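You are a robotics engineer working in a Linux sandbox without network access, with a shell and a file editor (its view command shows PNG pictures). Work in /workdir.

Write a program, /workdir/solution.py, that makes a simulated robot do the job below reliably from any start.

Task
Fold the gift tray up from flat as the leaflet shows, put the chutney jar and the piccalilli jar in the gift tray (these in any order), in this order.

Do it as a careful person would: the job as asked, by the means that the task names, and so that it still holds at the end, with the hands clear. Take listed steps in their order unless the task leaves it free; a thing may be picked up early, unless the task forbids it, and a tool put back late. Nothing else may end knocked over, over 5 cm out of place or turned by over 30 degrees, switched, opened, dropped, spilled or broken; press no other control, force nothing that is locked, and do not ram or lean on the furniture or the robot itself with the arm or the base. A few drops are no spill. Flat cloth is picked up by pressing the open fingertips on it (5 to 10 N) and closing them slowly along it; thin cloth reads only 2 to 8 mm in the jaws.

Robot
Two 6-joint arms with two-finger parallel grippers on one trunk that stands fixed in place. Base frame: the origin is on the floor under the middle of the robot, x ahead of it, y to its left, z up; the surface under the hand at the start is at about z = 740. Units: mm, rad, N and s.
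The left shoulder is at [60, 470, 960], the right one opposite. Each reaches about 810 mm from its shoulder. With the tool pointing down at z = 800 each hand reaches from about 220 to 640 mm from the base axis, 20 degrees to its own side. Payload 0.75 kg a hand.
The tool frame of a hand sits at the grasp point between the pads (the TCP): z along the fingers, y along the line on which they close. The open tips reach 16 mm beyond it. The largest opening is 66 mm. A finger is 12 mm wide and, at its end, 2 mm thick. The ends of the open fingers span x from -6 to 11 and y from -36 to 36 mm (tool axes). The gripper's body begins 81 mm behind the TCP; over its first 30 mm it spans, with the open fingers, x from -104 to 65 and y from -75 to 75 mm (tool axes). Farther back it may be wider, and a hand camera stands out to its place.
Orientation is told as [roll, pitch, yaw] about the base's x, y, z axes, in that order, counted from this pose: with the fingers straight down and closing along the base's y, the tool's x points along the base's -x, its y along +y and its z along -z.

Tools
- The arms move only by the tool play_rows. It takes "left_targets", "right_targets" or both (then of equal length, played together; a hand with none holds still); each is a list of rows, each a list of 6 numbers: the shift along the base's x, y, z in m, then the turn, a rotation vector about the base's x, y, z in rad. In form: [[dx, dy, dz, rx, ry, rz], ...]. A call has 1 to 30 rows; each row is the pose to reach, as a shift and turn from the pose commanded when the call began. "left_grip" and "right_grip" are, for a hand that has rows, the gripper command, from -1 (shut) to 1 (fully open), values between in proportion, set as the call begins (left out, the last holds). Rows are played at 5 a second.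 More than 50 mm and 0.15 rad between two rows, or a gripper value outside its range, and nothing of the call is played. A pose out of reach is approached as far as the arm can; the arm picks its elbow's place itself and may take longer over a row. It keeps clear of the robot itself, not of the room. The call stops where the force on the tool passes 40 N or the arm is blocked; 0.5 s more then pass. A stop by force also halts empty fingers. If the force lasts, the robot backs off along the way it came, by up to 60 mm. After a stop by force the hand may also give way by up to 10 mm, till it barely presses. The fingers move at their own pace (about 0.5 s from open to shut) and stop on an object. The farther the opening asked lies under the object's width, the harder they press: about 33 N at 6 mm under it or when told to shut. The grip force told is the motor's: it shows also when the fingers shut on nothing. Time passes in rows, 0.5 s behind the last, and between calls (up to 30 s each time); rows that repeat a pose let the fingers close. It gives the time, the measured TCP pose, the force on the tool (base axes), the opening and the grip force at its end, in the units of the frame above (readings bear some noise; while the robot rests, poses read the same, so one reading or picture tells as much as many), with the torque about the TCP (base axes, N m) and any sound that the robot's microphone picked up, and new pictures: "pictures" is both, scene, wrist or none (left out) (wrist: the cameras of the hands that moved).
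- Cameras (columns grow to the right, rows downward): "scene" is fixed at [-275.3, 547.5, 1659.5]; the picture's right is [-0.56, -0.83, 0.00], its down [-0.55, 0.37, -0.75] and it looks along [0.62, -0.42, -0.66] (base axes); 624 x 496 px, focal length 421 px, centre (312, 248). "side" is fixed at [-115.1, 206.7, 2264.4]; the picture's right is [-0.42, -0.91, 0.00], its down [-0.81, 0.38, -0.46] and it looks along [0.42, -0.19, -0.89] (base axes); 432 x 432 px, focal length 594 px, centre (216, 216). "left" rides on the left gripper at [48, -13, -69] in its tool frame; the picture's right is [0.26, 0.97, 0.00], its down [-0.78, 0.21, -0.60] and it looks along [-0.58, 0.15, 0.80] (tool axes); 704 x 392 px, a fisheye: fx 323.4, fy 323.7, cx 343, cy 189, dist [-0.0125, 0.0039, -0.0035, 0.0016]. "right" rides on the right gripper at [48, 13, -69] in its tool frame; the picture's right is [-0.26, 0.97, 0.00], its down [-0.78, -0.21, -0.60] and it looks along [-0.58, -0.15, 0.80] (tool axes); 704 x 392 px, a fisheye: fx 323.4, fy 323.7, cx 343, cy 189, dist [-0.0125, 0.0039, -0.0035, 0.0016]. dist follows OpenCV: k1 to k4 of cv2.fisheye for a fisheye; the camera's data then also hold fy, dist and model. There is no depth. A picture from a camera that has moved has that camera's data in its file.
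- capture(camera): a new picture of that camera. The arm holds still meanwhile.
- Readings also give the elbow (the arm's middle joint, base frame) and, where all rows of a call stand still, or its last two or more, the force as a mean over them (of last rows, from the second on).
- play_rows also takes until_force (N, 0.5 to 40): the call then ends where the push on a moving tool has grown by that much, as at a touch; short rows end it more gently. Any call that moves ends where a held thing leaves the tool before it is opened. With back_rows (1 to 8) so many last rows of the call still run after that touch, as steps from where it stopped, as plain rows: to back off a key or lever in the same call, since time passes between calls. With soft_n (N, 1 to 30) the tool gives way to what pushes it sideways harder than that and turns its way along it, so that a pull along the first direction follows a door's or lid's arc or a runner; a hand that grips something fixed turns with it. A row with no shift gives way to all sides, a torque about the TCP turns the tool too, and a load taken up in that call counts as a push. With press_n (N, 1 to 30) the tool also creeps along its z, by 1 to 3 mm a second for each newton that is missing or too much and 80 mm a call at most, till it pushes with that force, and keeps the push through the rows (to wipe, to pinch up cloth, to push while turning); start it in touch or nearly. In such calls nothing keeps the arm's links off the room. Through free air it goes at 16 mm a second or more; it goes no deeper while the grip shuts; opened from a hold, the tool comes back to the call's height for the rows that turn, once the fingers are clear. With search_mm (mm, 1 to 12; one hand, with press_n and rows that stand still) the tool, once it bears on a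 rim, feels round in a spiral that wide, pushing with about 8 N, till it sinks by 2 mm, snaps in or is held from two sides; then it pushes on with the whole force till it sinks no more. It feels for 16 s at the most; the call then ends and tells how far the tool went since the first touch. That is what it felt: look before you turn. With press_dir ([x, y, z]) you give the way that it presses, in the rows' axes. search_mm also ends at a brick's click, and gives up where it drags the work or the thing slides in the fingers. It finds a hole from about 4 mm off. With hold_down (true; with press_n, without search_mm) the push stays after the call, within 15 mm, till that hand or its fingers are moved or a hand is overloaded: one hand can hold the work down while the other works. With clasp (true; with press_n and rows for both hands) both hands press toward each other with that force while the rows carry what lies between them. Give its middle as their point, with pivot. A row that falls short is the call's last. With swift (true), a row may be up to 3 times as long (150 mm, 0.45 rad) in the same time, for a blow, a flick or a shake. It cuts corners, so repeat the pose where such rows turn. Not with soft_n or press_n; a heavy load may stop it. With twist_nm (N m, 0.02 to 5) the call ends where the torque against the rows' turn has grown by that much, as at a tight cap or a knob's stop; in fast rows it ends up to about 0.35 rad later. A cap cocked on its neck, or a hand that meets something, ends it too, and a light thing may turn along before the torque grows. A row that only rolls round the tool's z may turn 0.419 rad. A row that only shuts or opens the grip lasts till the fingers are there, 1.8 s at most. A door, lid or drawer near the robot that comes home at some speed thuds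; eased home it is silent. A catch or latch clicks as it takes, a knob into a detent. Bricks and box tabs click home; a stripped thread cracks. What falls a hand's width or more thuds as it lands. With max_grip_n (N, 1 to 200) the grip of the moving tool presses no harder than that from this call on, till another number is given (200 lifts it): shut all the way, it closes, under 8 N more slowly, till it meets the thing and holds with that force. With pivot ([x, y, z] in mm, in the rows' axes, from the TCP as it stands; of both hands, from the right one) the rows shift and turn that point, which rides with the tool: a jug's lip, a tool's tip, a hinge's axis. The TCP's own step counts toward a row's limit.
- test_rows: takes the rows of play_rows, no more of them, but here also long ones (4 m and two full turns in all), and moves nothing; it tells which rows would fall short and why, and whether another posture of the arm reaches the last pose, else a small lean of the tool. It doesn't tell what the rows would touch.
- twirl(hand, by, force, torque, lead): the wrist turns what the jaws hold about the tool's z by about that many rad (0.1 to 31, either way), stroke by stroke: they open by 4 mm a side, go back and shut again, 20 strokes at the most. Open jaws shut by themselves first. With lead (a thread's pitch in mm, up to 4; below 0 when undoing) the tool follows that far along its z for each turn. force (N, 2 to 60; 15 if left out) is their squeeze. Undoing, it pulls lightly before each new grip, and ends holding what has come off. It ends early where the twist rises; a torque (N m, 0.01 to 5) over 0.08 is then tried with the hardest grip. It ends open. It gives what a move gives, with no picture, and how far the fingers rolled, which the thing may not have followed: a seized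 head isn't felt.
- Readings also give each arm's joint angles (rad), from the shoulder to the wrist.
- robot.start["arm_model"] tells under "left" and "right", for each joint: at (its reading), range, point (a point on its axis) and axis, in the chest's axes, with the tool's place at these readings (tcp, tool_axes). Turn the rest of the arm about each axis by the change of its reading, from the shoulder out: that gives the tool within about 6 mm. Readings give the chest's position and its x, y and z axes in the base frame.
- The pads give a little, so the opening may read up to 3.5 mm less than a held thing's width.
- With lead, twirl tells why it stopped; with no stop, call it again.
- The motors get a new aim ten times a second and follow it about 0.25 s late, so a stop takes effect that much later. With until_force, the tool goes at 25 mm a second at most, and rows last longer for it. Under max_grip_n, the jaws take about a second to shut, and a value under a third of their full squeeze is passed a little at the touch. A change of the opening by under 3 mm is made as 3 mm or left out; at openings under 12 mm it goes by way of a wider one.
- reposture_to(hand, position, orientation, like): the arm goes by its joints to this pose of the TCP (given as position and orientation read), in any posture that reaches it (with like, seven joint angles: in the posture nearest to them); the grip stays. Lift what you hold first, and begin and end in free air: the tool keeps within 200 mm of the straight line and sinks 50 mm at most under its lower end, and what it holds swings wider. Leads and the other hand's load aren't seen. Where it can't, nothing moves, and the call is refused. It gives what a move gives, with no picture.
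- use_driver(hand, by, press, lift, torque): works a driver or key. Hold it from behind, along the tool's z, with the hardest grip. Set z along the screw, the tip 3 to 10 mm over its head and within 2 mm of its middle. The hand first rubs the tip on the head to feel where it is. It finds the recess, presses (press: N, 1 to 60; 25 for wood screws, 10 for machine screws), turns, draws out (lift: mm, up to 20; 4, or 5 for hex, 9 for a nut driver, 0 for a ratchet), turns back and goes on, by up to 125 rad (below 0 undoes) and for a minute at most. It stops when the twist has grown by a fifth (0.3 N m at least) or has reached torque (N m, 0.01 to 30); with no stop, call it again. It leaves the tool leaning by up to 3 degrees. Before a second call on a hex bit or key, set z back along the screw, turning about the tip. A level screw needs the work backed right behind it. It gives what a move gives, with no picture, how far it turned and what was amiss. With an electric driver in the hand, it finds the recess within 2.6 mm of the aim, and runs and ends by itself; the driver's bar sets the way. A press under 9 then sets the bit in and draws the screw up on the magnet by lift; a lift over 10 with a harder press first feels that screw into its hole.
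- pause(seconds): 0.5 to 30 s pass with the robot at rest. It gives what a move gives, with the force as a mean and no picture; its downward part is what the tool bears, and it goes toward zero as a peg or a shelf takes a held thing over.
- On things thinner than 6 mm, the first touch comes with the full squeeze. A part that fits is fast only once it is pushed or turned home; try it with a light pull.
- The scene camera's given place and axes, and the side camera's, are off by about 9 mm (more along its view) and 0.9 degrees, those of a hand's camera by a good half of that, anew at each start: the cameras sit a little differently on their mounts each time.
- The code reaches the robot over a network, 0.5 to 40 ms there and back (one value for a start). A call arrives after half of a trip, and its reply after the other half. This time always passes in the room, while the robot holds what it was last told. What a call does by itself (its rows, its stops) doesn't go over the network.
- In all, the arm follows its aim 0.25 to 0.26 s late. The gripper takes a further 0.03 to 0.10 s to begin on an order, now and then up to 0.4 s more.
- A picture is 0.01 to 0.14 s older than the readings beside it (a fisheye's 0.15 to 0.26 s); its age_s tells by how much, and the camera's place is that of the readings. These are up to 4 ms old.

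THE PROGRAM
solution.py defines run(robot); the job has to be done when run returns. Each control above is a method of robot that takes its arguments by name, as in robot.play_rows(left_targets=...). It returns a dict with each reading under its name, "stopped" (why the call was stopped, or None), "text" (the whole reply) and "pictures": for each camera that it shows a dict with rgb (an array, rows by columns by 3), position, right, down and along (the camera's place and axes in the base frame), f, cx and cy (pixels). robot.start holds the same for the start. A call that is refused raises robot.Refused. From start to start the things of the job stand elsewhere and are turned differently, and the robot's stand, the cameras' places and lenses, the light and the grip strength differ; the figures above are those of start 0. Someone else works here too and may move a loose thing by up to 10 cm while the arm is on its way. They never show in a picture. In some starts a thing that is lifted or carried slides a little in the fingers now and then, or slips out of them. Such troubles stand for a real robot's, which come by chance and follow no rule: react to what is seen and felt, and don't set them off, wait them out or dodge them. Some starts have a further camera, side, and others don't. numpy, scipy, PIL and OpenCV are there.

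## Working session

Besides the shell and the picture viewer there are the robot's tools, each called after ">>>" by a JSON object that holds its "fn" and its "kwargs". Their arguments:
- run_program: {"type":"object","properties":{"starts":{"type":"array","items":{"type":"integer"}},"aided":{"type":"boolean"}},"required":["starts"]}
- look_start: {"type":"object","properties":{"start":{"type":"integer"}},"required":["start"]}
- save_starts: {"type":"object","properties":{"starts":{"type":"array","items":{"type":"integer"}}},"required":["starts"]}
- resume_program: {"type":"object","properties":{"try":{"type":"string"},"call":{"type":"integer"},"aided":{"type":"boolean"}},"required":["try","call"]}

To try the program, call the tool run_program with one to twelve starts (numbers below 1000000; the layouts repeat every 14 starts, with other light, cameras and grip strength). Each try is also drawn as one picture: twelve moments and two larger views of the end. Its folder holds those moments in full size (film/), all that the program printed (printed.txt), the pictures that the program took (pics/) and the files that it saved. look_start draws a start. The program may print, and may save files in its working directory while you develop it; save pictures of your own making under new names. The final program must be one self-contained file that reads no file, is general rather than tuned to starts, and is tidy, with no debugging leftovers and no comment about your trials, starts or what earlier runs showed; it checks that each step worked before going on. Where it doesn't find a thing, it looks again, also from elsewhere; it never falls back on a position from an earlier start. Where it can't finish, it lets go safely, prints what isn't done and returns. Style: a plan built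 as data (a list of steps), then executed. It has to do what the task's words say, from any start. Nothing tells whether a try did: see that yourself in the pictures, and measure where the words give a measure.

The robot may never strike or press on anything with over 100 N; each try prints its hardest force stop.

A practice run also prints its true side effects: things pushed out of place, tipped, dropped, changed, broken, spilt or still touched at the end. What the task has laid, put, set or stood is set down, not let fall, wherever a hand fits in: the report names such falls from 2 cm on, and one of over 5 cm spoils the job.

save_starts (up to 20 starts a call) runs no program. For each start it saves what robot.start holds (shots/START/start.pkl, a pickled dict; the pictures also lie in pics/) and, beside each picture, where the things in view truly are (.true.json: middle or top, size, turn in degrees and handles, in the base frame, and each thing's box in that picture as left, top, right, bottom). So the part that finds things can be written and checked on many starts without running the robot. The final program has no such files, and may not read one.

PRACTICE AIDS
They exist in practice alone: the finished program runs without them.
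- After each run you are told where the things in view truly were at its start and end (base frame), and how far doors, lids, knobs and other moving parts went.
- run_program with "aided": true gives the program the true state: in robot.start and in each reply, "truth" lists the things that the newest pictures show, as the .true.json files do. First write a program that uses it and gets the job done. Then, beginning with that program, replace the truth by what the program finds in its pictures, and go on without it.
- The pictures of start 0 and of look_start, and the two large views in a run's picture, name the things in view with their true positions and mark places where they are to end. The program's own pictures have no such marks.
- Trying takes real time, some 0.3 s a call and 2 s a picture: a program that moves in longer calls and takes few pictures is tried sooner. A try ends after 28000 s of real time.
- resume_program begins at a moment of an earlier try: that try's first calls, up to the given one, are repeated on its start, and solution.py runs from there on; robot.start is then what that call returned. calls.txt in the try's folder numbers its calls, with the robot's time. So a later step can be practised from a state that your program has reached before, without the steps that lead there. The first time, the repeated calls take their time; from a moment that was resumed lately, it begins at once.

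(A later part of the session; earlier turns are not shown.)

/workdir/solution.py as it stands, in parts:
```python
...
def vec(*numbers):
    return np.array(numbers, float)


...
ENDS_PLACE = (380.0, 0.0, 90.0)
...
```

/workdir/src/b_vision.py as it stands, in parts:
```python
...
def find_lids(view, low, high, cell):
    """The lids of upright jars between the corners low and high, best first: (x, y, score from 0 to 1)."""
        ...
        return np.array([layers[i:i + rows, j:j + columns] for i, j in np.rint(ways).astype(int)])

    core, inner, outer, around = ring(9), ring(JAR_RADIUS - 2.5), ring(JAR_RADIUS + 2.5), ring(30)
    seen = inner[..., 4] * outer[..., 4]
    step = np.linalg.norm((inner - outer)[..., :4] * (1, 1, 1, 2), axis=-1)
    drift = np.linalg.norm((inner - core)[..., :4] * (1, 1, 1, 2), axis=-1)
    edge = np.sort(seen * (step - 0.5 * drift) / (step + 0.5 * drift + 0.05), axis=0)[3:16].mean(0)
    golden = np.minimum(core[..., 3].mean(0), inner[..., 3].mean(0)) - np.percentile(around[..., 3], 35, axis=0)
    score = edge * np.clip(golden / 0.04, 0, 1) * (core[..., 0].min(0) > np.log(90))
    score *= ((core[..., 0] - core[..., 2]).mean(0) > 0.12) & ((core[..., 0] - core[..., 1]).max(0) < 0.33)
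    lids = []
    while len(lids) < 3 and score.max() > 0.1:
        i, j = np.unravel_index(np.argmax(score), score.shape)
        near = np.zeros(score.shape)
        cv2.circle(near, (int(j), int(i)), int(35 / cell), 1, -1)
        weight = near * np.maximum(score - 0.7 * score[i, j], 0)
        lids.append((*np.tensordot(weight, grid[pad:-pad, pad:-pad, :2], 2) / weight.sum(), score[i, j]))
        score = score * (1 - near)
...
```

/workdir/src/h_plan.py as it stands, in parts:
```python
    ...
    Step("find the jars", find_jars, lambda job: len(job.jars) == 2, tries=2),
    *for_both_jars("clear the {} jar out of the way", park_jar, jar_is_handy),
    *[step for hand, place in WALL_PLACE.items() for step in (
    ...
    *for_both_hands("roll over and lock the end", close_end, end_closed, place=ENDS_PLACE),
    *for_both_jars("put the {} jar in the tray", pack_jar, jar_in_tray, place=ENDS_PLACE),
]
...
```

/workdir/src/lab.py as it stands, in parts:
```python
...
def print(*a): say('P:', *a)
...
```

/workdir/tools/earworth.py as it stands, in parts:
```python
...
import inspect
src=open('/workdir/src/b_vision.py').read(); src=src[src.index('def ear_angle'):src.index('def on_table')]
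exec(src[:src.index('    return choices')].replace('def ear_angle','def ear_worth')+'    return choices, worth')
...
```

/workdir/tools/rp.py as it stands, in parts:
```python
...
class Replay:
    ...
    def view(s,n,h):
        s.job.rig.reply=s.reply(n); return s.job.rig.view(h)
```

```bash
cd /workdir; python3 - <<'E'
p='src/b_vision.py'; s=open(p).read()
a="    score = edge * np.clip(golden / 0.04, 0, 1) * (core[..., 0].min(0) > np.log(90))\n"
b="    score = edge * np.clip(golden / 0.04, 0, 1) * (core[..., 0].min(0) > np.log(12 + np.median(view.red[wood]) / 3))\n"
assert a in s; open(p,'w').write(s.replace(a,b))
p='src/h_plan.py'; s=open(p).read()
a="park_jar, jar_is_handy),"; assert a in s; s=s.replace(a,"park_jar, jar_is_handy, tries=8),")
a="pack_jar, jar_in_tray, place=ENDS_PLACE),"; assert a in s; s=s.replace(a,"pack_jar, jar_in_tray, place=ENDS_PLACE, tries=8),")
open(p,'w').write(s)
E
cat src/[a-k]_*.py > solution.py; python3 -m py_compile solution.py; awk 'length>120' solution.py; diff keep/v065.py solution.py; cp solution.py keep/v066.py
cat > /tmp/a.py <<'E'
exec(open('/workdir/tools/rp.py').read())
r=Replay('065_start183')
for n in (14,24,33,43,52):
    v=r.view(n,'left'); c=vec(352,242); print(n,find_lids(v,c-25,c+25,1.5))
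E
python3 /tmp/a.py; cat src/d_rig.py src/e_job.py
```

```text
550c550
<     score = edge * np.clip(golden / 0.04, 0, 1) * (core[..., 0].min(0) > np.log(90))
---
>     score = edge * np.clip(golden / 0.04, 0, 1) * (core[..., 0].min(0) > np.log(12 + np.median(view.red[wood]) / 3))
1548c1548
<     *for_both_jars("clear the {} jar out of the way", park_jar, jar_is_handy),
---
>     *for_both_jars("clear the {} jar out of the way", park_jar, jar_is_handy, tries=8),
1559c1559
<     *for_both_jars("put the {} jar in the tray", pack_jar, jar_in_tray, place=ENDS_PLACE),
---
>     *for_both_jars("put the {} jar in the tray", pack_jar, jar_in_tray, place=ENDS_PLACE, tries=8),
14 [(np.float64(353.5396602042428), np.float64(241.5590914493031), np.float64(0.8276726537029416))]
24 [(np.float64(353.14758930751157), np.float64(241.41754907316877), np.float64(0.8133589213362254))]
33 [(np.float64(352.91729053854624), np.float64(241.65012408697163), np.float64(0.8030414985218376))]
43 [(np.float64(351.47643174948115), np.float64(241.05474477494943), np.float64(0.6793900087937418))]
52 [(np.float64(352.61980472250025), np.float64(242.1415626519271), np.float64(0.504221714506595))]


# ----------------------------------------------------------------------------
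# Moving and looking. Poses given to the rig are true ones: it makes up for the
# offsets of the joint readings, the joints' friction and the arm's droop.
# ----------------------------------------------------------------------------

OPEN = 66.0
FULL_GRIP = 200
ROW_LIMITS = 48, 0.145  # mm and rad
JOINT_SLACK = vec(2.7, 11.5, 7, 2, 3, 0) / 1000  # how far each joint trails its aim


class Trouble(Exception):
    """Something did not go as planned."""


class Slipped(Trouble):
    """What a hand held has left it."""


class Arm:
    def __init__(self, hand, reply):
        self.hand = hand
        self.offsets = np.zeros(6)  # true joint angles less the readings
        self.droop = vec(-4, 0, -2.5)  # outward, sideways, up
        self.sag = np.radians([0, 1.3, 0])  # and the turn about these ways
        self.mount = None
        self.restart(reply)
        if np.linalg.norm(rotvec(self.command[:3, :3])) < 0.06:  # it has sagged from a level command
            self.command = pose(self.command[:3, 3])

    def restart(self, reply):
        """After a stop the robot's command is the pose that it reads."""
        self.command = read_pose(reply, self.hand)
        self.joints, self.lag = joints_for(self.hand, self.command), np.zeros(6)

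    def aim(self):
        return chain(self.hand, self.joints + self.offsets)[0]

    def true_pose(self, reply):
        return chain(self.hand, joints_for(self.hand, read_pose(reply, self.hand)) + self.offsets)[0]

    def lead(self, target):
        """The next command, such that the hand comes to the target."""
        joints = joints_for(self.hand, target) - self.offsets
        self.lag = np.clip(self.lag + 5 * (joints - self.joints), -JOINT_SLACK, JOINT_SLACK)
        self.joints = joints
        ahead, waist = chain(self.hand, joints + self.lag)[0], turn([0, 0, joints[0]])
        return pose(ahead[:3, 3] - waist @ self.droop, turn(-waist @ self.sag) @ ahead[:3, :3])

    def learn_droop(self, reply):
        reached, meant = read_pose(reply, self.hand), chain(self.hand, self.joints)[0]
        waist = turn([0, 0, self.joints[0]])
        self.droop = self.droop + 0.7 * np.clip(waist.T @ (reached - meant)[:3, 3], -6, 6)
        self.sag = self.sag + 0.7 * np.clip(waist.T @ rotvec(reached[:3, :3] @ meant[:3, :3].T), -0.03, 0.03)


def row_count(start, end, pace, spin=0.13):
    angle = np.linalg.norm(rotvec(end[:3, :3] @ start[:3, :3].T))
    return int(np.ceil(max(np.linalg.norm(end[:3, 3] - start[:3, 3]) / pace, angle / spin, 1e-3)))


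def straight(start, end, count):
    spin = rotvec(end[:3, :3] @ start[:3, :3].T)
    return [pose(start[:3, 3] + (end[:3, 3] - start[:3, 3]) * share, turn(spin * share) @ start[:3, :3])
            for share in np.arange(1, count + 1) / count]


def in_step(paths, *limits):
    """Cuts {hand: [start, poses...]} into rows within the limits, such that the hands pass their poses together."""
    rows = {hand: path[:1] for hand, path in paths.items()}
    for index in range(1, max(map(len, paths.values()))):
        goals = {hand: path[min(index, len(path) - 1)] for hand, path in paths.items()}
        count = max(row_count(rows[hand][-1], goals[hand], *limits) for hand in paths)
        for hand in paths:
            rows[hand] += straight(rows[hand][-1], goals[hand], count)
    return {hand: path[1:] for hand, path in rows.items()}


def swing(hand, start, end):
    """Poses from start to end on which the joints turn evenly and the hand's height does too."""
    first, last = joints_for(hand, start), joints_for(hand, end)
    count = int(np.ceil(np.abs(last - first).max() / 0.04)) + 1
    fine = []
    for share in np.arange(1, count + 1) / count:
        here = chain(hand, first + (last - first) * share)[0]
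        fine.append(pose(start[:3, 3] + (end[:3, 3] - start[:3, 3]) * share, here[:3, :3]))
    kept = [start]
    for here, following in zip(fine, fine[1:]):
        if row_count(kept[-1], following, 28) > 1:
            kept.append(here)
    return kept[1:] + [end]


class Rig:
    def __init__(self, robot):
        self.robot, self.reply = robot, robot.start
        self.arms = {hand: Arm(hand, self.reply) for hand in HANDS}
        self.clicks = 0

    def note(self, reply):
        self.reply = reply
        self.clicks += str(reply.get("heard")).count("click")

    def now(self, hand):
        return self.arms[hand].true_pose(self.reply)

    def aim(self, hand):
        return self.arms[hand].aim()

    def opening(self, hand):
        return self.reply[hand + "_gripper_width"]

    def move(self, paths, pace=28, rest=1, grip=None, pictures=None, **options):
        """Plays {hand: [poses]} together at `pace` mm a row, then `rest` still rows.

        grip is {hand: opening in mm}. A move that is stopped raises Trouble.
        """
        aims = in_step({hand: [self.aim(hand), *path] for hand, path in paths.items()}, pace)
        for hand, rows in aims.items():
            if min(reach_margin(hand, row) for row in rows) < min(0, reach_margin(hand, self.aim(hand)) - 2):
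                raise Trouble(f"the {hand} hand cannot reach there")
        commands = in_step({hand: [self.arms[hand].command, *map(self.arms[hand].lead, rows + rows[-1:] * rest)]
                            for hand, rows in aims.items()}, *ROW_LIMITS)
        options.update({hand + "_grip": 2 * opening / OPEN - 1 for hand, opening in (grip or {}).items()})
        total = len(commands[hand])
        for first in range(0, total, 30):
            if pictures and first + 30 >= total:
                options["pictures"] = pictures
            self.play({hand: rows[first:first + 30] for hand, rows in commands.items()}, **options)

    def play(self, commands, **options):
        for hand, rows in commands.items():
            begin = self.arms[hand].command
            options[hand + "_targets"] = [[*((row[:3, 3] - begin[:3, 3]) / 1000).tolist(),
                                           *rotvec(row[:3, :3] @ begin[:3, :3].T).tolist()] for row in rows]
        self.note(self.robot.play_rows(**options))
        for hand, rows in commands.items():
            self.arms[hand].command = rows[-1]
        stop = self.reply["stopped"] or ("out of reach" if "out of reach" in self.reply["text"] else None)
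        if stop:
            for arm in self.arms.values():
                arm.restart(self.reply)
            raise (Slipped if "left the tool" in stop else Trouble)(stop)

    def travel(self, goals, **options):
        """Takes hands through free air to {hand: pose or [poses]}."""
        paths = {}
        for hand, goal in goals.items():
            stations = [self.aim(hand)] + (goal if isinstance(goal, list) else [goal])
            paths[hand] = [row for leg in zip(stations, stations[1:]) for row in swing(hand, *leg)]
        self.move(paths, **options)
        for hand in goals:
            self.arms[hand].learn_droop(self.reply)

    def grip(self, hand, opening, force=FULL_GRIP, rest=2):
        self.move({hand: [self.aim(hand)]}, grip={hand: opening}, max_grip_n=force, rest=rest)
        return self.opening(hand)

    def rise(self, hands, height=75):
        """Takes the push off the hands, and lifts them straight up."""
        self.move({hand: [shifted(self.now(hand), 0, 0, z) for z in (0, 15, height)] for hand in hands},
                  pace=20, rest=0)

    def wait(self, seconds):
        self.note(self.robot.pause(seconds=seconds))

    def view(self, hand):
        """A picture of that hand's camera, placed where it truly is, with the grippers masked."""
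        arm = self.arms[hand]
        pictures = self.reply.get("pictures") or {}
        view = View(pictures.get(hand) or self.robot.capture(camera=hand)["pictures"][hand])
        given = inverse(read_pose(self.reply, hand)) @ view.pose
        if arm.mount is None:
            arm.mount = calibrate_mount(view, given, self.opening(hand))
        view.mount = given if arm.mount is None else arm.mount
        view.pose = self.now(hand) @ view.mount
        for which in HANDS:
            parts = [on_finger(part, side, self.opening(which))
                     for part in (FINGER_BLADE, FINGER_HEEL) for side in (1, -1)]
            if which != hand:
                parts += [np.array(list(product(*box.T))) for box in BODY_BOXES]
            for part in parts:
                view.cover(carry(inverse(view.pose) @ self.now(which), part), 3)
        return view


def solve_offsets(sightings, card):
    """The joint offsets of both arms, the card's pose, and how ill they fit, from sightings of the still card.

    A sighting is (hand, joint readings, the card in the hand frame, its covariance).
    """
    spread = np.tile(np.radians([1.2, 1.2, 1.5, 3.5, 3.5, 3.5]), 2)
    roughness = np.diag(np.concatenate([[0.7] * 3, np.radians([0.3] * 3)]) ** 2)

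    def misses(values):
        offsets = dict(zip(HANDS, (values[:12] * spread).reshape(2, 6)))
        place, result = on_table(*values[12:]), [values[:12]]
        for hand, joints, seen, covariance in sightings:
            here = chain(hand, joints + offsets[hand])[0]
            miss = unnudge(inverse(here @ seen) @ place)
            result.append(np.linalg.solve(np.linalg.cholesky(covariance + roughness), miss))
            result.append((here[:3, 3] - chain(hand, joints)[0][:3, 3]) / 12)
        return np.concatenate(result)

    first = np.concatenate([np.zeros(12), card[:2, 3], [heading(card)]])
    values = least_squares(misses, least_squares(misses, first).x, loss="soft_l1", f_scale=2).x
    return (dict(zip(HANDS, (values[:12] * spread).reshape(2, 6))), on_table(*values[12:]),
            np.sqrt(np.mean(misses(values) ** 2)))


# ----------------------------------------------------------------------------
# What is known of the tray and the jars, and looking at the tray
# ----------------------------------------------------------------------------

BOTH_OPEN = dict.fromkeys(HANDS, OPEN)

# Where the hands go to look at the tray, one after another till it is found: x, y to the hand's side, z, yaw.
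LOOKOUTS = ((375, 165, 905, -65), (400, 200, 950, -50), (400, 230, 1020, -90), (290, 170, 1000, -25))

# Further looks at the flat blank, to bring each joint into play: shift from the blank, z, yaw, tilt, roll.
STANCES = ((-10, 130, 850, -60, 15, 0), (0, 110, 835, -85, 40, 0), (-40, 115, 835, -90, 45, 90))


def mirrored(hand, x, y, z, yaw, tilt=0):
    """A pose given for the left hand, or its mirror image for the right one."""
    return pose((x, y * SIDE[hand], z), about_z(yaw * SIDE[hand]) @ about_y(-tilt))


class Job:
    def __init__(self, robot):
        self.rig = Rig(robot)
        self.card, self.angles = None, dict(FLAT)
        self.shift = 5.0  # how far the card may have moved since it was last seen
        self.doubts = {}  # how far creases may be off their angles
        self.tabs_home = {1: 0, -1: 0}
        # The tilt that has one fingertip on the card and the other on the table.
        self.lean = {(hand, kind): tilt for hand in HANDS for kind, tilt in (("wall", 2.1), ("flap", 1.6))}
        self.jars = []  # their places
        self.approaches = [0, 0]  # to each jar, since it was last taken
        self.unseen = set()  # the jars that were not seen since they were last handled

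    def expect(self, angles, spread):
        self.angles.update(angles)
        self.doubts.update(dict.fromkeys(angles, spread))

    def look(self, hands, ears=()):
        """Matches the card to those hands' pictures. Returns whether it was seen.

        An ear that is folded in has no part in the outline. The given ones are sought by their rims,
        and with two pictures so are those in doubt.
        """
        views = [self.rig.view(hand) for hand in hands]
        card, angles = match_roughly(views, self.card, self.angles, self.doubts, self.shift)
        free = {**{name: 2.5 for name in CREASES if abs(angles[name]) > 3}, **self.doubts}
        fit = Fit(views, card, angles, free, 4.0)
        if fit.count < (80 if len(views) > 1 else 20) or fit.share < 0.6:
            return False
        self.card, self.angles, self.shift = fit.card, fit.angles, 5.0
        self.doubts = {name: doubt for name, doubt in fit.doubt.items() if doubt > 3}
        for ear in ears or [name for name in self.doubts if name[0] == "ear" and len(views) > 1]:
            angle = ear_angle(views, fit.cards, fit.angles, ear)
            if angle is not None:
                self.angles[ear] = angle
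                self.doubts.pop(ear, None)
        return True

    def check(self, hand, ears=()):
        """A close look with the hand that is at work."""
        if not self.look([hand], ears):
            raise Trouble("the tray is not as it was last seen")

    def find(self, hands):
        """Looks for the tray in those hands' pictures, ever farther from where it was."""
        for self.shift in (min(self.shift, 25.0), 40.0, 90.0):
            if self.look(hands):
                return True
        return False

    def inspect(self):
        """Looks at the tray with both hands; where it is not found, from elsewhere."""
        for lookout in LOOKOUTS:
            self.rig.travel({hand: mirrored(hand, *lookout) for hand in HANDS},
                            grip=BOTH_OPEN, max_grip_n=FULL_GRIP, pictures="wrist")
            if self.find(HANDS):
                return
            self.doubts = {name: 2 * self.doubts.get(name, 5) for name in CREASES if abs(self.angles[name]) > 3}
        raise Trouble("the tray is not in sight")


def survey(job):
    """Finds the flat blank and, from several looks at it, the offsets of the arms' joint readings."""
    rig = job.rig
    for lookout in LOOKOUTS[1:]:
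        rig.travel({hand: mirrored(hand, *lookout) for hand in HANDS}, grip=BOTH_OPEN, pictures="wrist")
        card, match = search_blank([rig.view(hand) for hand in HANDS])
        if match > 0.45:
            break
    else:
        raise Trouble("the flat tray is not in sight")
    x, y = np.clip(card[:2, 3], (380, -50), (420, 50))
    sightings = []
    for stance in (None, *STANCES):
        if stance:
            dx, dy, z, yaw, tilt, roll = stance
            rig.travel({hand: shifted(mirrored(hand, dx, dy, z, yaw, tilt), x, y, 0) @ pose(rotation=about_z(roll * s))
                        for hand, s in SIDE.items()}, pictures="wrist")
        for hand in HANDS:
            fit = Fit([rig.view(hand)], card, FLAT, {}, 0.01, (25, 25, 15, 4, 4, 6), (40, 25, 15, 8, 5, 3, 2))
            if fit.count >= 50 and fit.share > 0.7:
                sightings.append((hand, joints_for(hand, read_pose(rig.reply, hand)),
                                  inverse(rig.now(hand)) @ fit.cards[0], fit.covariance))
        offsets, card, misfit = solve_offsets(sightings, card)
        for hand in HANDS:
            rig.arms[hand].offsets = offsets[hand]
    if misfit > 1.5 or any(sum(sighting[0] == hand for sighting in sightings) < 3 for hand in HANDS):
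        raise Trouble("the looks at the flat tray do not agree")
    job.card = card
```

View /workdir/runs/065_start183/film.png

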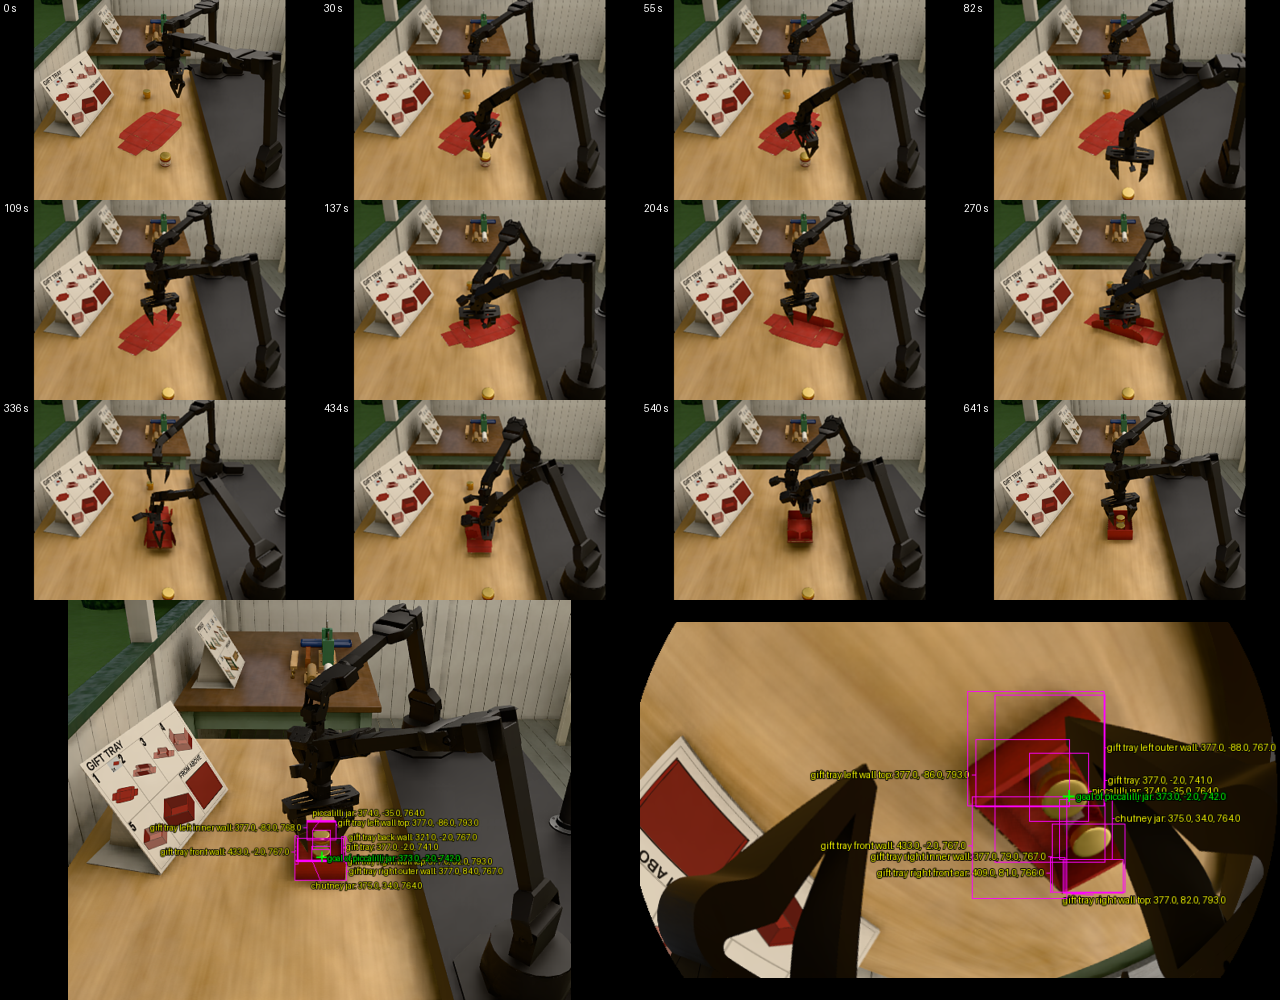

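>>> {"fn": "run_program", "kwargs": {"starts": [186,187,188,189,190,191,192,193,194,195,196,197]}}

```text
start 186: the program ran to its end; ended at 614 s after 269 calls; force stops 1, the hardest at 40 N; side effects: none; picture: runs/066_start186/film.png
truly, at the start (base frame, mm): gift tray middle [349.0, -135.0, 741.0], turned 5.0 degrees; chutney jar middle [310.0, 237.0, 762.0], turned -15.0 degrees; gift tray inside top [349.0, -131.0, 742.0], turned 5.0 degrees; piccalilli jar middle [361.0, -379.0, 762.0], turned -94.0 degrees; gift tray back wall middle [342.0, -53.0, 741.0], turned to -0.0 degrees (shut 90.0, open 0.0); gift tray right back ear middle [449.0, -45.0, 741.0], turned to -0.0 degrees (shut 90.0, open 0.0); gift tray left back ear middle [235.0, -65.0, 741.0], turned to 0.0 degrees (shut 90.0, open 0.0); gift tray right outer wall middle [461.0, -125.0, 741.0], turned to 0.0 degrees (shut 90.0, open 0.0); gift tray right wall top middle [489.0, -122.0, 741.0], turned to -0.0 degrees (shut 90.0, open 0.0); gift tray left outer wall middle [238.0, -145.0, 741.0], turned to 0.0 degrees (shut 90.0, open 0.0); gift tray right inner wall middle [517.0, -120.0, 741.0], turned to -0.0 degrees (shut 90.0, open 0.0); gift tray left wall top middle [210.0, -148.0, 741.0], turned to -0.0 degrees (shut 90.0, open 0.0); gift tray left inner wall middle [182.0, -150.0, 741.0], turned to -0.0 degrees (shut 90.0, open 0.0); gift tray front wall middle [357.0, -217.0, 741.0], turned to -0.0 degrees (shut 90.0, open 0.0); gift tray right front ear middle [464.0, -205.0, 741.0], turned to -0.0 degrees (shut 90.0, open 0.0); gift tray left front ear middle [249.0, -225.0, 741.0], turned to -0.0 degrees (shut 90.0, open 0.0)
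truly, at the end (base frame, mm): gift tray middle [377.0, -11.0, 741.0], turned -90.0 degrees; chutney jar middle [376.0, 25.0, 764.0], turned -97.0 degrees; gift tray inside top [381.0, -11.0, 742.0], turned -90.0 degrees; piccalilli jar middle [376.0, -47.0, 764.0], turned -13.0 degrees; gift tray right wall top middle [376.0, -94.0, 793.0], turned to 88.8 degrees (shut 90.0, open 0.0); gift tray left wall top middle [377.0, 73.0, 793.0], turned to 91.3 degrees (shut 90.0, open 0.0); gift tray right outer wall middle [376.0, -97.0, 767.0], turned to 89.5 degrees (shut 90.0, open 0.0); gift tray right inner wall middle [376.0, -92.0, 767.0], turned to 90.6 degrees (shut 90.0, open 0.0); gift tray right front ear middle [345.0, -94.0, 766.0], turned to 89.5 degrees (shut 90.0, open 0.0); gift tray right back ear middle [408.0, -94.0, 766.0], turned to 89.5 degrees (shut 90.0, open 0.0); gift tray left outer wall middle [377.0, 75.0, 767.0], turned to 89.5 degrees (shut 90.0, open 0.0); gift tray left inner wall middle [377.0, 71.0, 767.0], turned to 89.1 degrees (shut 90.0, open 0.0); gift tray left front ear middle [345.0, 73.0, 766.0], turned to 89.5 degrees (shut 90.0, open 0.0); gift tray left back ear middle [409.0, 73.0, 766.0], turned to 89.5 degrees (shut 90.0, open 0.0); gift tray front wall middle [320.0, -10.0, 767.0], turned to 89.4 degrees (shut 90.0, open 0.0); gift tray back wall middle [433.0, -11.0, 767.0], turned to 89.4 degrees (shut 90.0, open 0.0)
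truly, parts that move: gift tray back wall turns from 90 (shut) to 0 (open) degrees: -0 at the start, -0.1 to 147.2 on the way, 89.4 at the end; gift tray right back ear turns from 90 (shut) to 0 (open) degrees: -0 at the start, -23.1 to 157.9 on the way, 89.5 at the end; gift tray left back ear turns from 90 (shut) to 0 (open) degrees: 0 at the start, -23.1 to 159.8 on the way, 89.5 at the end; gift tray right outer wall turns from 90 (shut) to 0 (open) degrees: 0 at the start, -0.2 to 90.6 on the way, 89.5 at the end; gift tray right wall top turns from 90 (shut) to 0 (open) degrees: -0 at the start, -0.1 to 102.1 on the way, 88.8 at the end; gift tray left outer wall turns from 90 (shut) to 0 (open) degrees: 0 at the start, -0.2 to 90.5 on the way, 89.5 at the end; gift tray right inner wall turns from 90 (shut) to 0 (open) degrees: -0 at the start, -0.4 to 106.6 on the way, 90.6 at the end; gift tray left wall top turns from 90 (shut) to 0 (open) degrees: -0 at the start, -0 to 104 on the way, 91.3 at the end
find the flat tray
find the jars
clear the left jar out of the way
clear the right jar out of the way
turn a long wall to the right hand
lift the edge of the long wall on the right
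lift the edge of the long wall on the right
raise the long wall on the right
turn a long wall to the left hand
lift the edge of the long wall on the left
  stopped in row 6 (left hand): the force on the tool passed its limit at 40 N (the readings are from after the stop); the commanded pose is now the measured one
lift the edge of the long wall on the left
raise the long wall on the left
turn the tray's ends to the hands
lift the edge of the flap on the right
lift the edge of the flap on the left
fold in the ears on the right
fold in the ears on the left
square the long walls
lift the end on the right
lift the end on the left
roll over and lock the end on the right
roll over and lock the end on the left
put the left jar in the tray
put the right jar in the tray
The tray is folded and holds both jars.

start 187: the program ran to its end; ended at 606 s after 265 calls; force stops 0; side effects: none; picture: runs/066_start187/film.png
truly, at the start (base frame, mm): gift tray middle [403.0, -1.0, 741.0], turned 113.0 degrees; chutney jar middle [331.0, 268.0, 762.0], turned -137.0 degrees; gift tray inside top [399.0, -3.0, 742.0], turned 113.0 degrees; piccalilli jar middle [459.0, -294.0, 762.0], turned 138.0 degrees; gift tray left back ear middle [371.0, -132.0, 741.0], turned to 0.0 degrees (shut 90.0, open 0.0); gift tray left inner wall middle [469.0, -156.0, 741.0], turned to -0.0 degrees (shut 90.0, open 0.0); gift tray left wall top middle [458.0, -130.0, 741.0], turned to -0.0 degrees (shut 90.0, open 0.0); gift tray left outer wall middle [447.0, -104.0, 741.0], turned to 0.0 degrees (shut 90.0, open 0.0); gift tray right wall top middle [348.0, 128.0, 741.0], turned to -0.0 degrees (shut 90.0, open 0.0); gift tray right inner wall middle [337.0,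 153.0, 741.0], turned to -0.0 degrees (shut 90.0, open 0.0); gift tray right outer wall middle [359.0, 102.0, 741.0], turned to 0.0 degrees (shut 90.0, open 0.0); gift tray back wall middle [327.0, -34.0, 741.0], turned to -0.0 degrees (shut 90.0, open 0.0); gift tray right back ear middle [286.0, 66.0, 741.0], turned to -0.0 degrees (shut 90.0, open 0.0); gift tray right front ear middle [434.0, 129.0, 741.0], turned to -0.0 degrees (shut 90.0, open 0.0); gift tray left front ear middle [519.0, -69.0, 741.0], turned to -0.0 degrees (shut 90.0, open 0.0); gift tray front wall middle [478.0, 31.0, 741.0], turned to -0.0 degrees (shut 90.0, open 0.0)
truly, at the end (base frame, mm): gift tray middle [376.0, 0.0, 741.0], turned -92.0 degrees; chutney jar middle [374.0, 35.0, 764.0], turned 140.0 degrees; gift tray inside top [380.0, 0.0, 742.0], turned -92.0 degrees; piccalilli jar middle [371.0, -34.0, 764.0], turned -142.0 degrees; gift tray right wall top middle [373.0, -84.0, 793.0], turned to 89.0 degrees (shut 90.0, open 0.0); gift tray left wall top middle [378.0, 84.0, 793.0], turned to 90.0 degrees (shut 90.0, open 0.0); gift tray right outer wall middle [373.0, -86.0, 767.0], turned to 89.5 degrees (shut 90.0, open 0.0); gift tray right inner wall middle [373.0, -81.0, 767.0], turned to 91.0 degrees (shut 90.0, open 0.0); gift tray left outer wall middle [379.0, 86.0, 767.0], turned to 89.5 degrees (shut 90.0, open 0.0); gift tray right front ear middle [341.0, -83.0, 766.0], turned to 89.5 degrees (shut 90.0, open 0.0); gift tray left inner wall middle [378.0, 81.0, 767.0], turned to 90.4 degrees (shut 90.0, open 0.0); gift tray right back ear middle [405.0, -84.0, 765.0], turned to 89.5 degrees (shut 90.0, open 0.0); gift tray left front ear middle [347.0, 85.0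, 766.0], turned to 89.5 degrees (shut 90.0, open 0.0); gift tray left back ear middle [410.0, 83.0, 765.0], turned to 89.5 degrees (shut 90.0, open 0.0); gift tray front wall middle [320.0, 2.0, 767.0], turned to 89.1 degrees (shut 90.0, open 0.0); gift tray back wall middle [432.0, -2.0, 767.0], turned to 90.6 degrees (shut 90.0, open 0.0)
truly, parts that move: gift tray left back ear turns from 90 (shut) to 0 (open) degrees: 0 at the start, -32.8 to 157.2 on the way, 89.5 at the end; gift tray left inner wall turns from 90 (shut) to 0 (open) degrees: -0 at the start, -0 to 106.9 on the way, 90.4 at the end; gift tray left wall top turns from 90 (shut) to 0 (open) degrees: -0 at the start, -0 to 103.3 on the way, 90 at the end; gift tray left outer wall turns from 90 (shut) to 0 (open) degrees: 0 at the start, -0.2 to 90.6 on the way, 89.5 at the end; gift tray right wall top turns from 90 (shut) to 0 (open) degrees: -0 at the start, -0 to 103.1 on the way, 89 at the end; gift tray right inner wall turns from 90 (shut) to 0 (open) degrees: -0 at the start, -0 to 107.8 on the way, 91 at the end; gift tray right outer wall turns from 90 (shut) to 0 (open) degrees: 0 at the start, -0.2 to 90.6 on the way, 89.5 at the end; gift tray back wall turns from 90 (shut) to 0 (open) degrees: -0 at the start, -0.1 to 150.9 on the way, 90.6 at the end
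find the flat tray
find the jars
clear the left jar out of the way
clear the right jar out of the way
turn a long wall to the right hand
turn a long wall to the right hand
turn a long wall to the right hand
lift the edge of the long wall on the right
raise the long wall on the right
turn a long wall to the left hand
lift the edge of the long wall on the left
lift the edge of the long wall on the left
raise the long wall on the left
turn the tray's ends to the hands
lift the edge of the flap on the right
lift the edge of the flap on the left
fold in the ears on the right
fold in the ears on the left
square the long walls
lift the end on the right
lift the end on the left
roll over and lock the end on the right
roll over and lock the end on the left
put the left jar in the tray
put the right jar in the tray
The tray is folded and holds both jars.

start 188: the program ran to its end; ended at 596 s after 260 calls; force stops 1, the hardest at 40 N; side effects: none; picture: runs/066_start188/film.png
truly, at the start (base frame, mm): gift tray middle [372.0, -61.0, 741.0], turned -24.0 degrees; chutney jar middle [451.0, 257.0, 762.0], turned -40.0 degrees; gift tray inside top [374.0, -58.0, 742.0], turned -24.0 degrees; piccalilli jar middle [547.0, -341.0, 762.0], turned 119.0 degrees; gift tray left back ear middle [306.0, 56.0, 741.0], turned to 0.0 degrees (shut 90.0, open 0.0); gift tray back wall middle [405.0, 14.0, 741.0], turned to -0.0 degrees (shut 90.0, open 0.0); gift tray front wall middle [339.0, -137.0, 741.0], turned to -0.0 degrees (shut 90.0, open 0.0); gift tray right front ear middle [439.0, -178.0, 741.0], turned to -0.0 degrees (shut 90.0, open 0.0); gift tray left outer wall middle [270.0, -16.0, 741.0], turned to 0.0 degrees (shut 90.0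, open 0.0); gift tray left wall top middle [244.0, -5.0, 741.0], turned to -0.0 degrees (shut 90.0, open 0.0); gift tray left inner wall middle [218.0, 6.0, 741.0], turned to -0.0 degrees (shut 90.0, open 0.0); gift tray right outer wall middle [475.0, -106.0, 741.0], turned to 0.0 degrees (shut 90.0, open 0.0); gift tray right wall top middle [501.0, -118.0, 741.0], turned to -0.0 degrees (shut 90.0, open 0.0); gift tray left front ear middle [241.0, -92.0, 741.0], turned to -0.0 degrees (shut 90.0, open 0.0); gift tray right inner wall middle [526.0, -129.0, 741.0], turned to -0.0 degrees (shut 90.0, open 0.0); gift tray right back ear middle [503.0, -31.0, 741.0], turned to -0.0 degrees (shut 90.0, open 0.0)
truly, at the end (base frame, mm): gift tray middle [375.0, -3.0, 741.0], turned -90.0 degrees; chutney jar middle [375.0, 31.0, 764.0], turned -121.0 degrees; gift tray inside top [379.0, -3.0, 742.0], turned -90.0 degrees; piccalilli jar middle [375.0, -37.0, 764.0], turned -166.0 degrees; gift tray left wall top middle [376.0, 81.0, 793.0], turned to 90.9 degrees (shut 90.0, open 0.0); gift tray right wall top middle [375.0, -87.0, 793.0], turned to 90.2 degrees (shut 90.0, open 0.0); gift tray left outer wall middle [376.0, 83.0, 767.0], turned to 89.5 degrees (shut 90.0, open 0.0); gift tray right outer wall middle [375.0, -89.0, 767.0], turned to 89.5 degrees (shut 90.0, open 0.0); gift tray left inner wall middle [376.0, 78.0, 767.0], turned to 89.5 degrees (shut 90.0, open 0.0); gift tray right inner wall middle [375.0, -84.0, 767.0], turned to 89.9 degrees (shut 90.0, open 0.0); gift tray left front ear middle [344.0, 81.0, 766.0], turned to 89.5 degrees (shut 90.0, open 0.0); gift tray left back ear middle [407.0, 81.0, 766.0], turned to 89.5 degrees (shut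 90.0, open 0.0); gift tray right front ear middle [343.0, -87.0, 766.0], turned to 89.5 degrees (shut 90.0, open 0.0); gift tray right back ear middle [407.0, -87.0, 766.0], turned to 89.5 degrees (shut 90.0, open 0.0); gift tray front wall middle [319.0, -3.0, 767.0], turned to 89.3 degrees (shut 90.0, open 0.0); gift tray back wall middle [432.0, -3.0, 767.0], turned to 89.3 degrees (shut 90.0, open 0.0)
truly, parts that move: gift tray left back ear turns from 90 (shut) to 0 (open) degrees: 0 at the start, -27.7 to 160.8 on the way, 89.5 at the end; gift tray back wall turns from 90 (shut) to 0 (open) degrees: -0 at the start, -0.1 to 149.8 on the way, 89.3 at the end; gift tray front wall turns from 90 (shut) to 0 (open) degrees: -0 at the start, -0.1 to 147.4 on the way, 89.3 at the end; gift tray right front ear turns from 90 (shut) to 0 (open) degrees: -0 at the start, -23.7 to 160.8 on the way, 89.5 at the end; gift tray left outer wall turns from 90 (shut) to 0 (open) degrees: 0 at the start, -0.2 to 90.6 on the way, 89.5 at the end; gift tray left wall top turns from 90 (shut) to 0 (open) degrees: -0 at the start, -0 to 100.4 on the way, 90.9 at the end; gift tray left inner wall turns from 90 (shut) to 0 (open) degrees: -0 at the start, -0.1 to 106.7 on the way, 89.5 at the end; gift tray right outer wall turns from 90 (shut) to 0 (open) degrees: 0 at the start, -0.2 to 90.6 on the way, 89.5 at the end
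find the flat tray
find the jars
clear the left jar out of the way
turn a long wall to the right hand
turn a long wall to the right hand
turn a long wall to the right hand
lift the edge of the long wall on the right
lift the edge of the long wall on the right
  stopped in row 2 (right hand): the force on the tool passed its limit at 40 N (the readings are from after the stop); the commanded pose is now the measured one
raise the long wall on the right
turn a long wall to the left hand
lift the edge of the long wall on the left
lift the edge of the long wall on the left
raise the long wall on the left
turn the tray's ends to the hands
lift the edge of the flap on the right
lift the edge of the flap on the left
fold in the ears on the right
fold in the ears on the left
square the long walls
lift the end on the right
lift the end on the left
roll over and lock the end on the right
roll over and lock the end on the left
put the left jar in the tray
put the right jar in the tray
The tray is folded and holds both jars.

start 189: the program ran to its end; ended at 631 s after 283 calls; force stops 0; side effects: none; picture: runs/066_start189/film.png
truly, at the start (base frame, mm): gift tray middle [424.0, 90.0, 741.0], turned 113.0 degrees; chutney jar middle [506.0, 296.0, 762.0], turned 12.0 degrees; gift tray inside top [420.0, 88.0, 742.0], turned 113.0 degrees; piccalilli jar middle [370.0, -298.0, 762.0], turned -43.0 degrees; gift tray right inner wall middle [358.0, 244.0, 741.0], turned to -0.0 degrees (shut 90.0, open 0.0); gift tray right wall top middle [369.0, 219.0, 741.0], turned to -0.0 degrees (shut 90.0, open 0.0); gift tray right outer wall middle [380.0, 193.0, 741.0], turned to 0.0 degrees (shut 90.0, open 0.0); gift tray right front ear middle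 [456.0, 220.0, 741.0], turned to -0.0 degrees (shut 90.0, open 0.0); gift tray right back ear middle [308.0, 158.0, 741.0], turned to -0.0 degrees (shut 90.0, open 0.0); gift tray front wall middle [499.0, 121.0, 741.0], turned to -0.0 degrees (shut 90.0, open 0.0); gift tray left back ear middle [392.0, -41.0, 741.0], turned to 0.0 degrees (shut 90.0, open 0.0); gift tray back wall middle [348.0, 58.0, 741.0], turned to -0.0 degrees (shut 90.0, open 0.0); gift tray left outer wall middle [467.0, -14.0, 741.0], turned to 0.0 degrees (shut 90.0, open 0.0); gift tray left wall top middle [478.0, -40.0, 741.0], turned to -0.0 degrees (shut 90.0, open 0.0); gift tray left inner wall middle [489.0, -65.0, 741.0], turned to -0.0 degrees (shut 90.0, open 0.0); gift tray left front ear middle [540.0, 21.0, 741.0], turned to -0.0 degrees (shut 90.0, open 0.0)
truly, at the end (base frame, mm): gift tray middle [377.0, -2.0, 741.0], turned -91.0 degrees; chutney jar middle [378.0, 31.0, 764.0], turned -72.0 degrees; gift tray inside top [381.0, -2.0, 742.0], turned -91.0 degrees; piccalilli jar middle [374.0, -33.0, 764.0], turned 35.0 degrees; gift tray right wall top middle [377.0, -85.0, 793.0], turned to 89.4 degrees (shut 90.0, open 0.0); gift tray left wall top middle [378.0, 82.0, 793.0], turned to 88.6 degrees (shut 90.0, open 0.0); gift tray right outer wall middle [377.0, -88.0, 767.0], turned to 89.5 degrees (shut 90.0, open 0.0); gift tray right inner wall middle [377.0, -83.0, 767.0], turned to 90.8 degrees (shut 90.0, open 0.0); gift tray right back ear middle [408.0, -86.0, 766.0], turned to 89.5 degrees (shut 90.0, open 0.0); gift tray right front ear middle [345.0, -85.0, 766.0], turned to 89.5 degrees (shut 90.0, open 0.0); gift tray left outer wall middle [378.0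, 84.0, 767.0], turned to 89.5 degrees (shut 90.0, open 0.0); gift tray left inner wall middle [378.0, 80.0, 768.0], turned to 91.8 degrees (shut 90.0, open 0.0); gift tray left front ear middle [346.0, 82.0, 766.0], turned to 89.5 degrees (shut 90.0, open 0.0); gift tray left back ear middle [410.0, 82.0, 766.0], turned to 89.5 degrees (shut 90.0, open 0.0); gift tray back wall middle [434.0, -2.0, 767.0], turned to 89.3 degrees (shut 90.0, open 0.0); gift tray front wall middle [321.0, -1.0, 767.0], turned to 89.2 degrees (shut 90.0, open 0.0)
truly, parts that move: gift tray right inner wall turns from 90 (shut) to 0 (open) degrees: -0 at the start, -0.4 to 102.6 on the way, 90.8 at the end; gift tray right wall top turns from 90 (shut) to 0 (open) degrees: -0 at the start, -0 to 103.8 on the way, 89.4 at the end; gift tray right outer wall turns from 90 (shut) to 0 (open) degrees: 0 at the start, -0.2 to 90.6 on the way, 89.5 at the end; gift tray right front ear turns from 90 (shut) to 0 (open) degrees: -0 at the start, -25.7 to 158.3 on the way, 89.5 at the end; gift tray right back ear turns from 90 (shut) to 0 (open) degrees: -0 at the start, -22.3 to 156 on the way, 89.5 at the end; gift tray front wall turns from 90 (shut) to 0 (open) degrees: -0 at the start, -0 to 148.1 on the way, 89.2 at the end; gift tray left back ear turns from 90 (shut) to 0 (open) degrees: 0 at the start, -22.3 to 156.8 on the way, 89.5 at the end; gift tray back wall turns from 90 (shut) to 0 (open) degrees: -0 at the start, -0 to 146.9 on the way, 89.3 at the end
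find the flat tray
find the jars
clear the left jar out of the way
clear the right jar out of the way
  the jar is no longer under the hand
clear the right jar out of the way
turn a long wall to the right hand
turn a long wall to the right hand
lift the edge of the long wall on the right
lift the edge of the long wall on the right
lift the edge of the long wall on the right
raise the long wall on the right
turn a long wall to the left hand
lift the edge of the long wall on the left
lift the edge of the long wall on the left
raise the long wall on the left
turn the tray's ends to the hands
lift the edge of the flap on the right
lift the edge of the flap on the left
fold in the ears on the right
fold in the ears on the left
square the long walls
lift the end on the right
lift the end on the left
roll over and lock the end on the right
roll over and lock the end on the left
put the left jar in the tray
put the right jar in the tray
The tray is folded and holds both jars.

start 190: the program ran to its end; ended at 570 s after 244 calls; force stops 0; side effects: none; picture: runs/066_start190/film.png
truly, at the start (base frame, mm): gift tray middle [422.0, -53.0, 741.0], turned -137.0 degrees; chutney jar middle [514.0, 411.0, 762.0], turned -145.0 degrees; gift tray inside top [425.0, -56.0, 742.0], turned -137.0 degrees; piccalilli jar middle [378.0, -318.0, 762.0], turned 91.0 degrees; gift tray right back ear middle [397.0, -185.0, 741.0], turned to -0.0 degrees (shut 90.0, open 0.0); gift tray right wall top middle [319.0, -148.0, 741.0], turned to -0.0 degrees (shut 90.0, open 0.0); gift tray right inner wall middle [299.0, -167.0, 741.0], turned to -0.0 degrees (shut 90.0, open 0.0); gift tray right outer wall middle [340.0, -129.0, 741.0], turned to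 0.0 degrees (shut 90.0, open 0.0); gift tray left front ear middle [446.0, 79.0, 741.0], turned to -0.0 degrees (shut 90.0, open 0.0); gift tray back wall middle [478.0, -113.0, 741.0], turned to -0.0 degrees (shut 90.0, open 0.0); gift tray right front ear middle [288.0, -67.0, 741.0], turned to -0.0 degrees (shut 90.0, open 0.0); gift tray front wall middle [366.0, 7.0, 741.0], turned to -0.0 degrees (shut 90.0, open 0.0); gift tray left wall top middle [525.0, 42.0, 741.0], turned to -0.0 degrees (shut 90.0, open 0.0); gift tray left outer wall middle [504.0, 23.0, 741.0], turned to 0.0 degrees (shut 90.0, open 0.0); gift tray left inner wall middle [545.0, 61.0, 741.0], turned to -0.0 degrees (shut 90.0, open 0.0); gift tray left back ear middle [556.0, -39.0, 741.0], turned to 0.0 degrees (shut 90.0, open 0.0)
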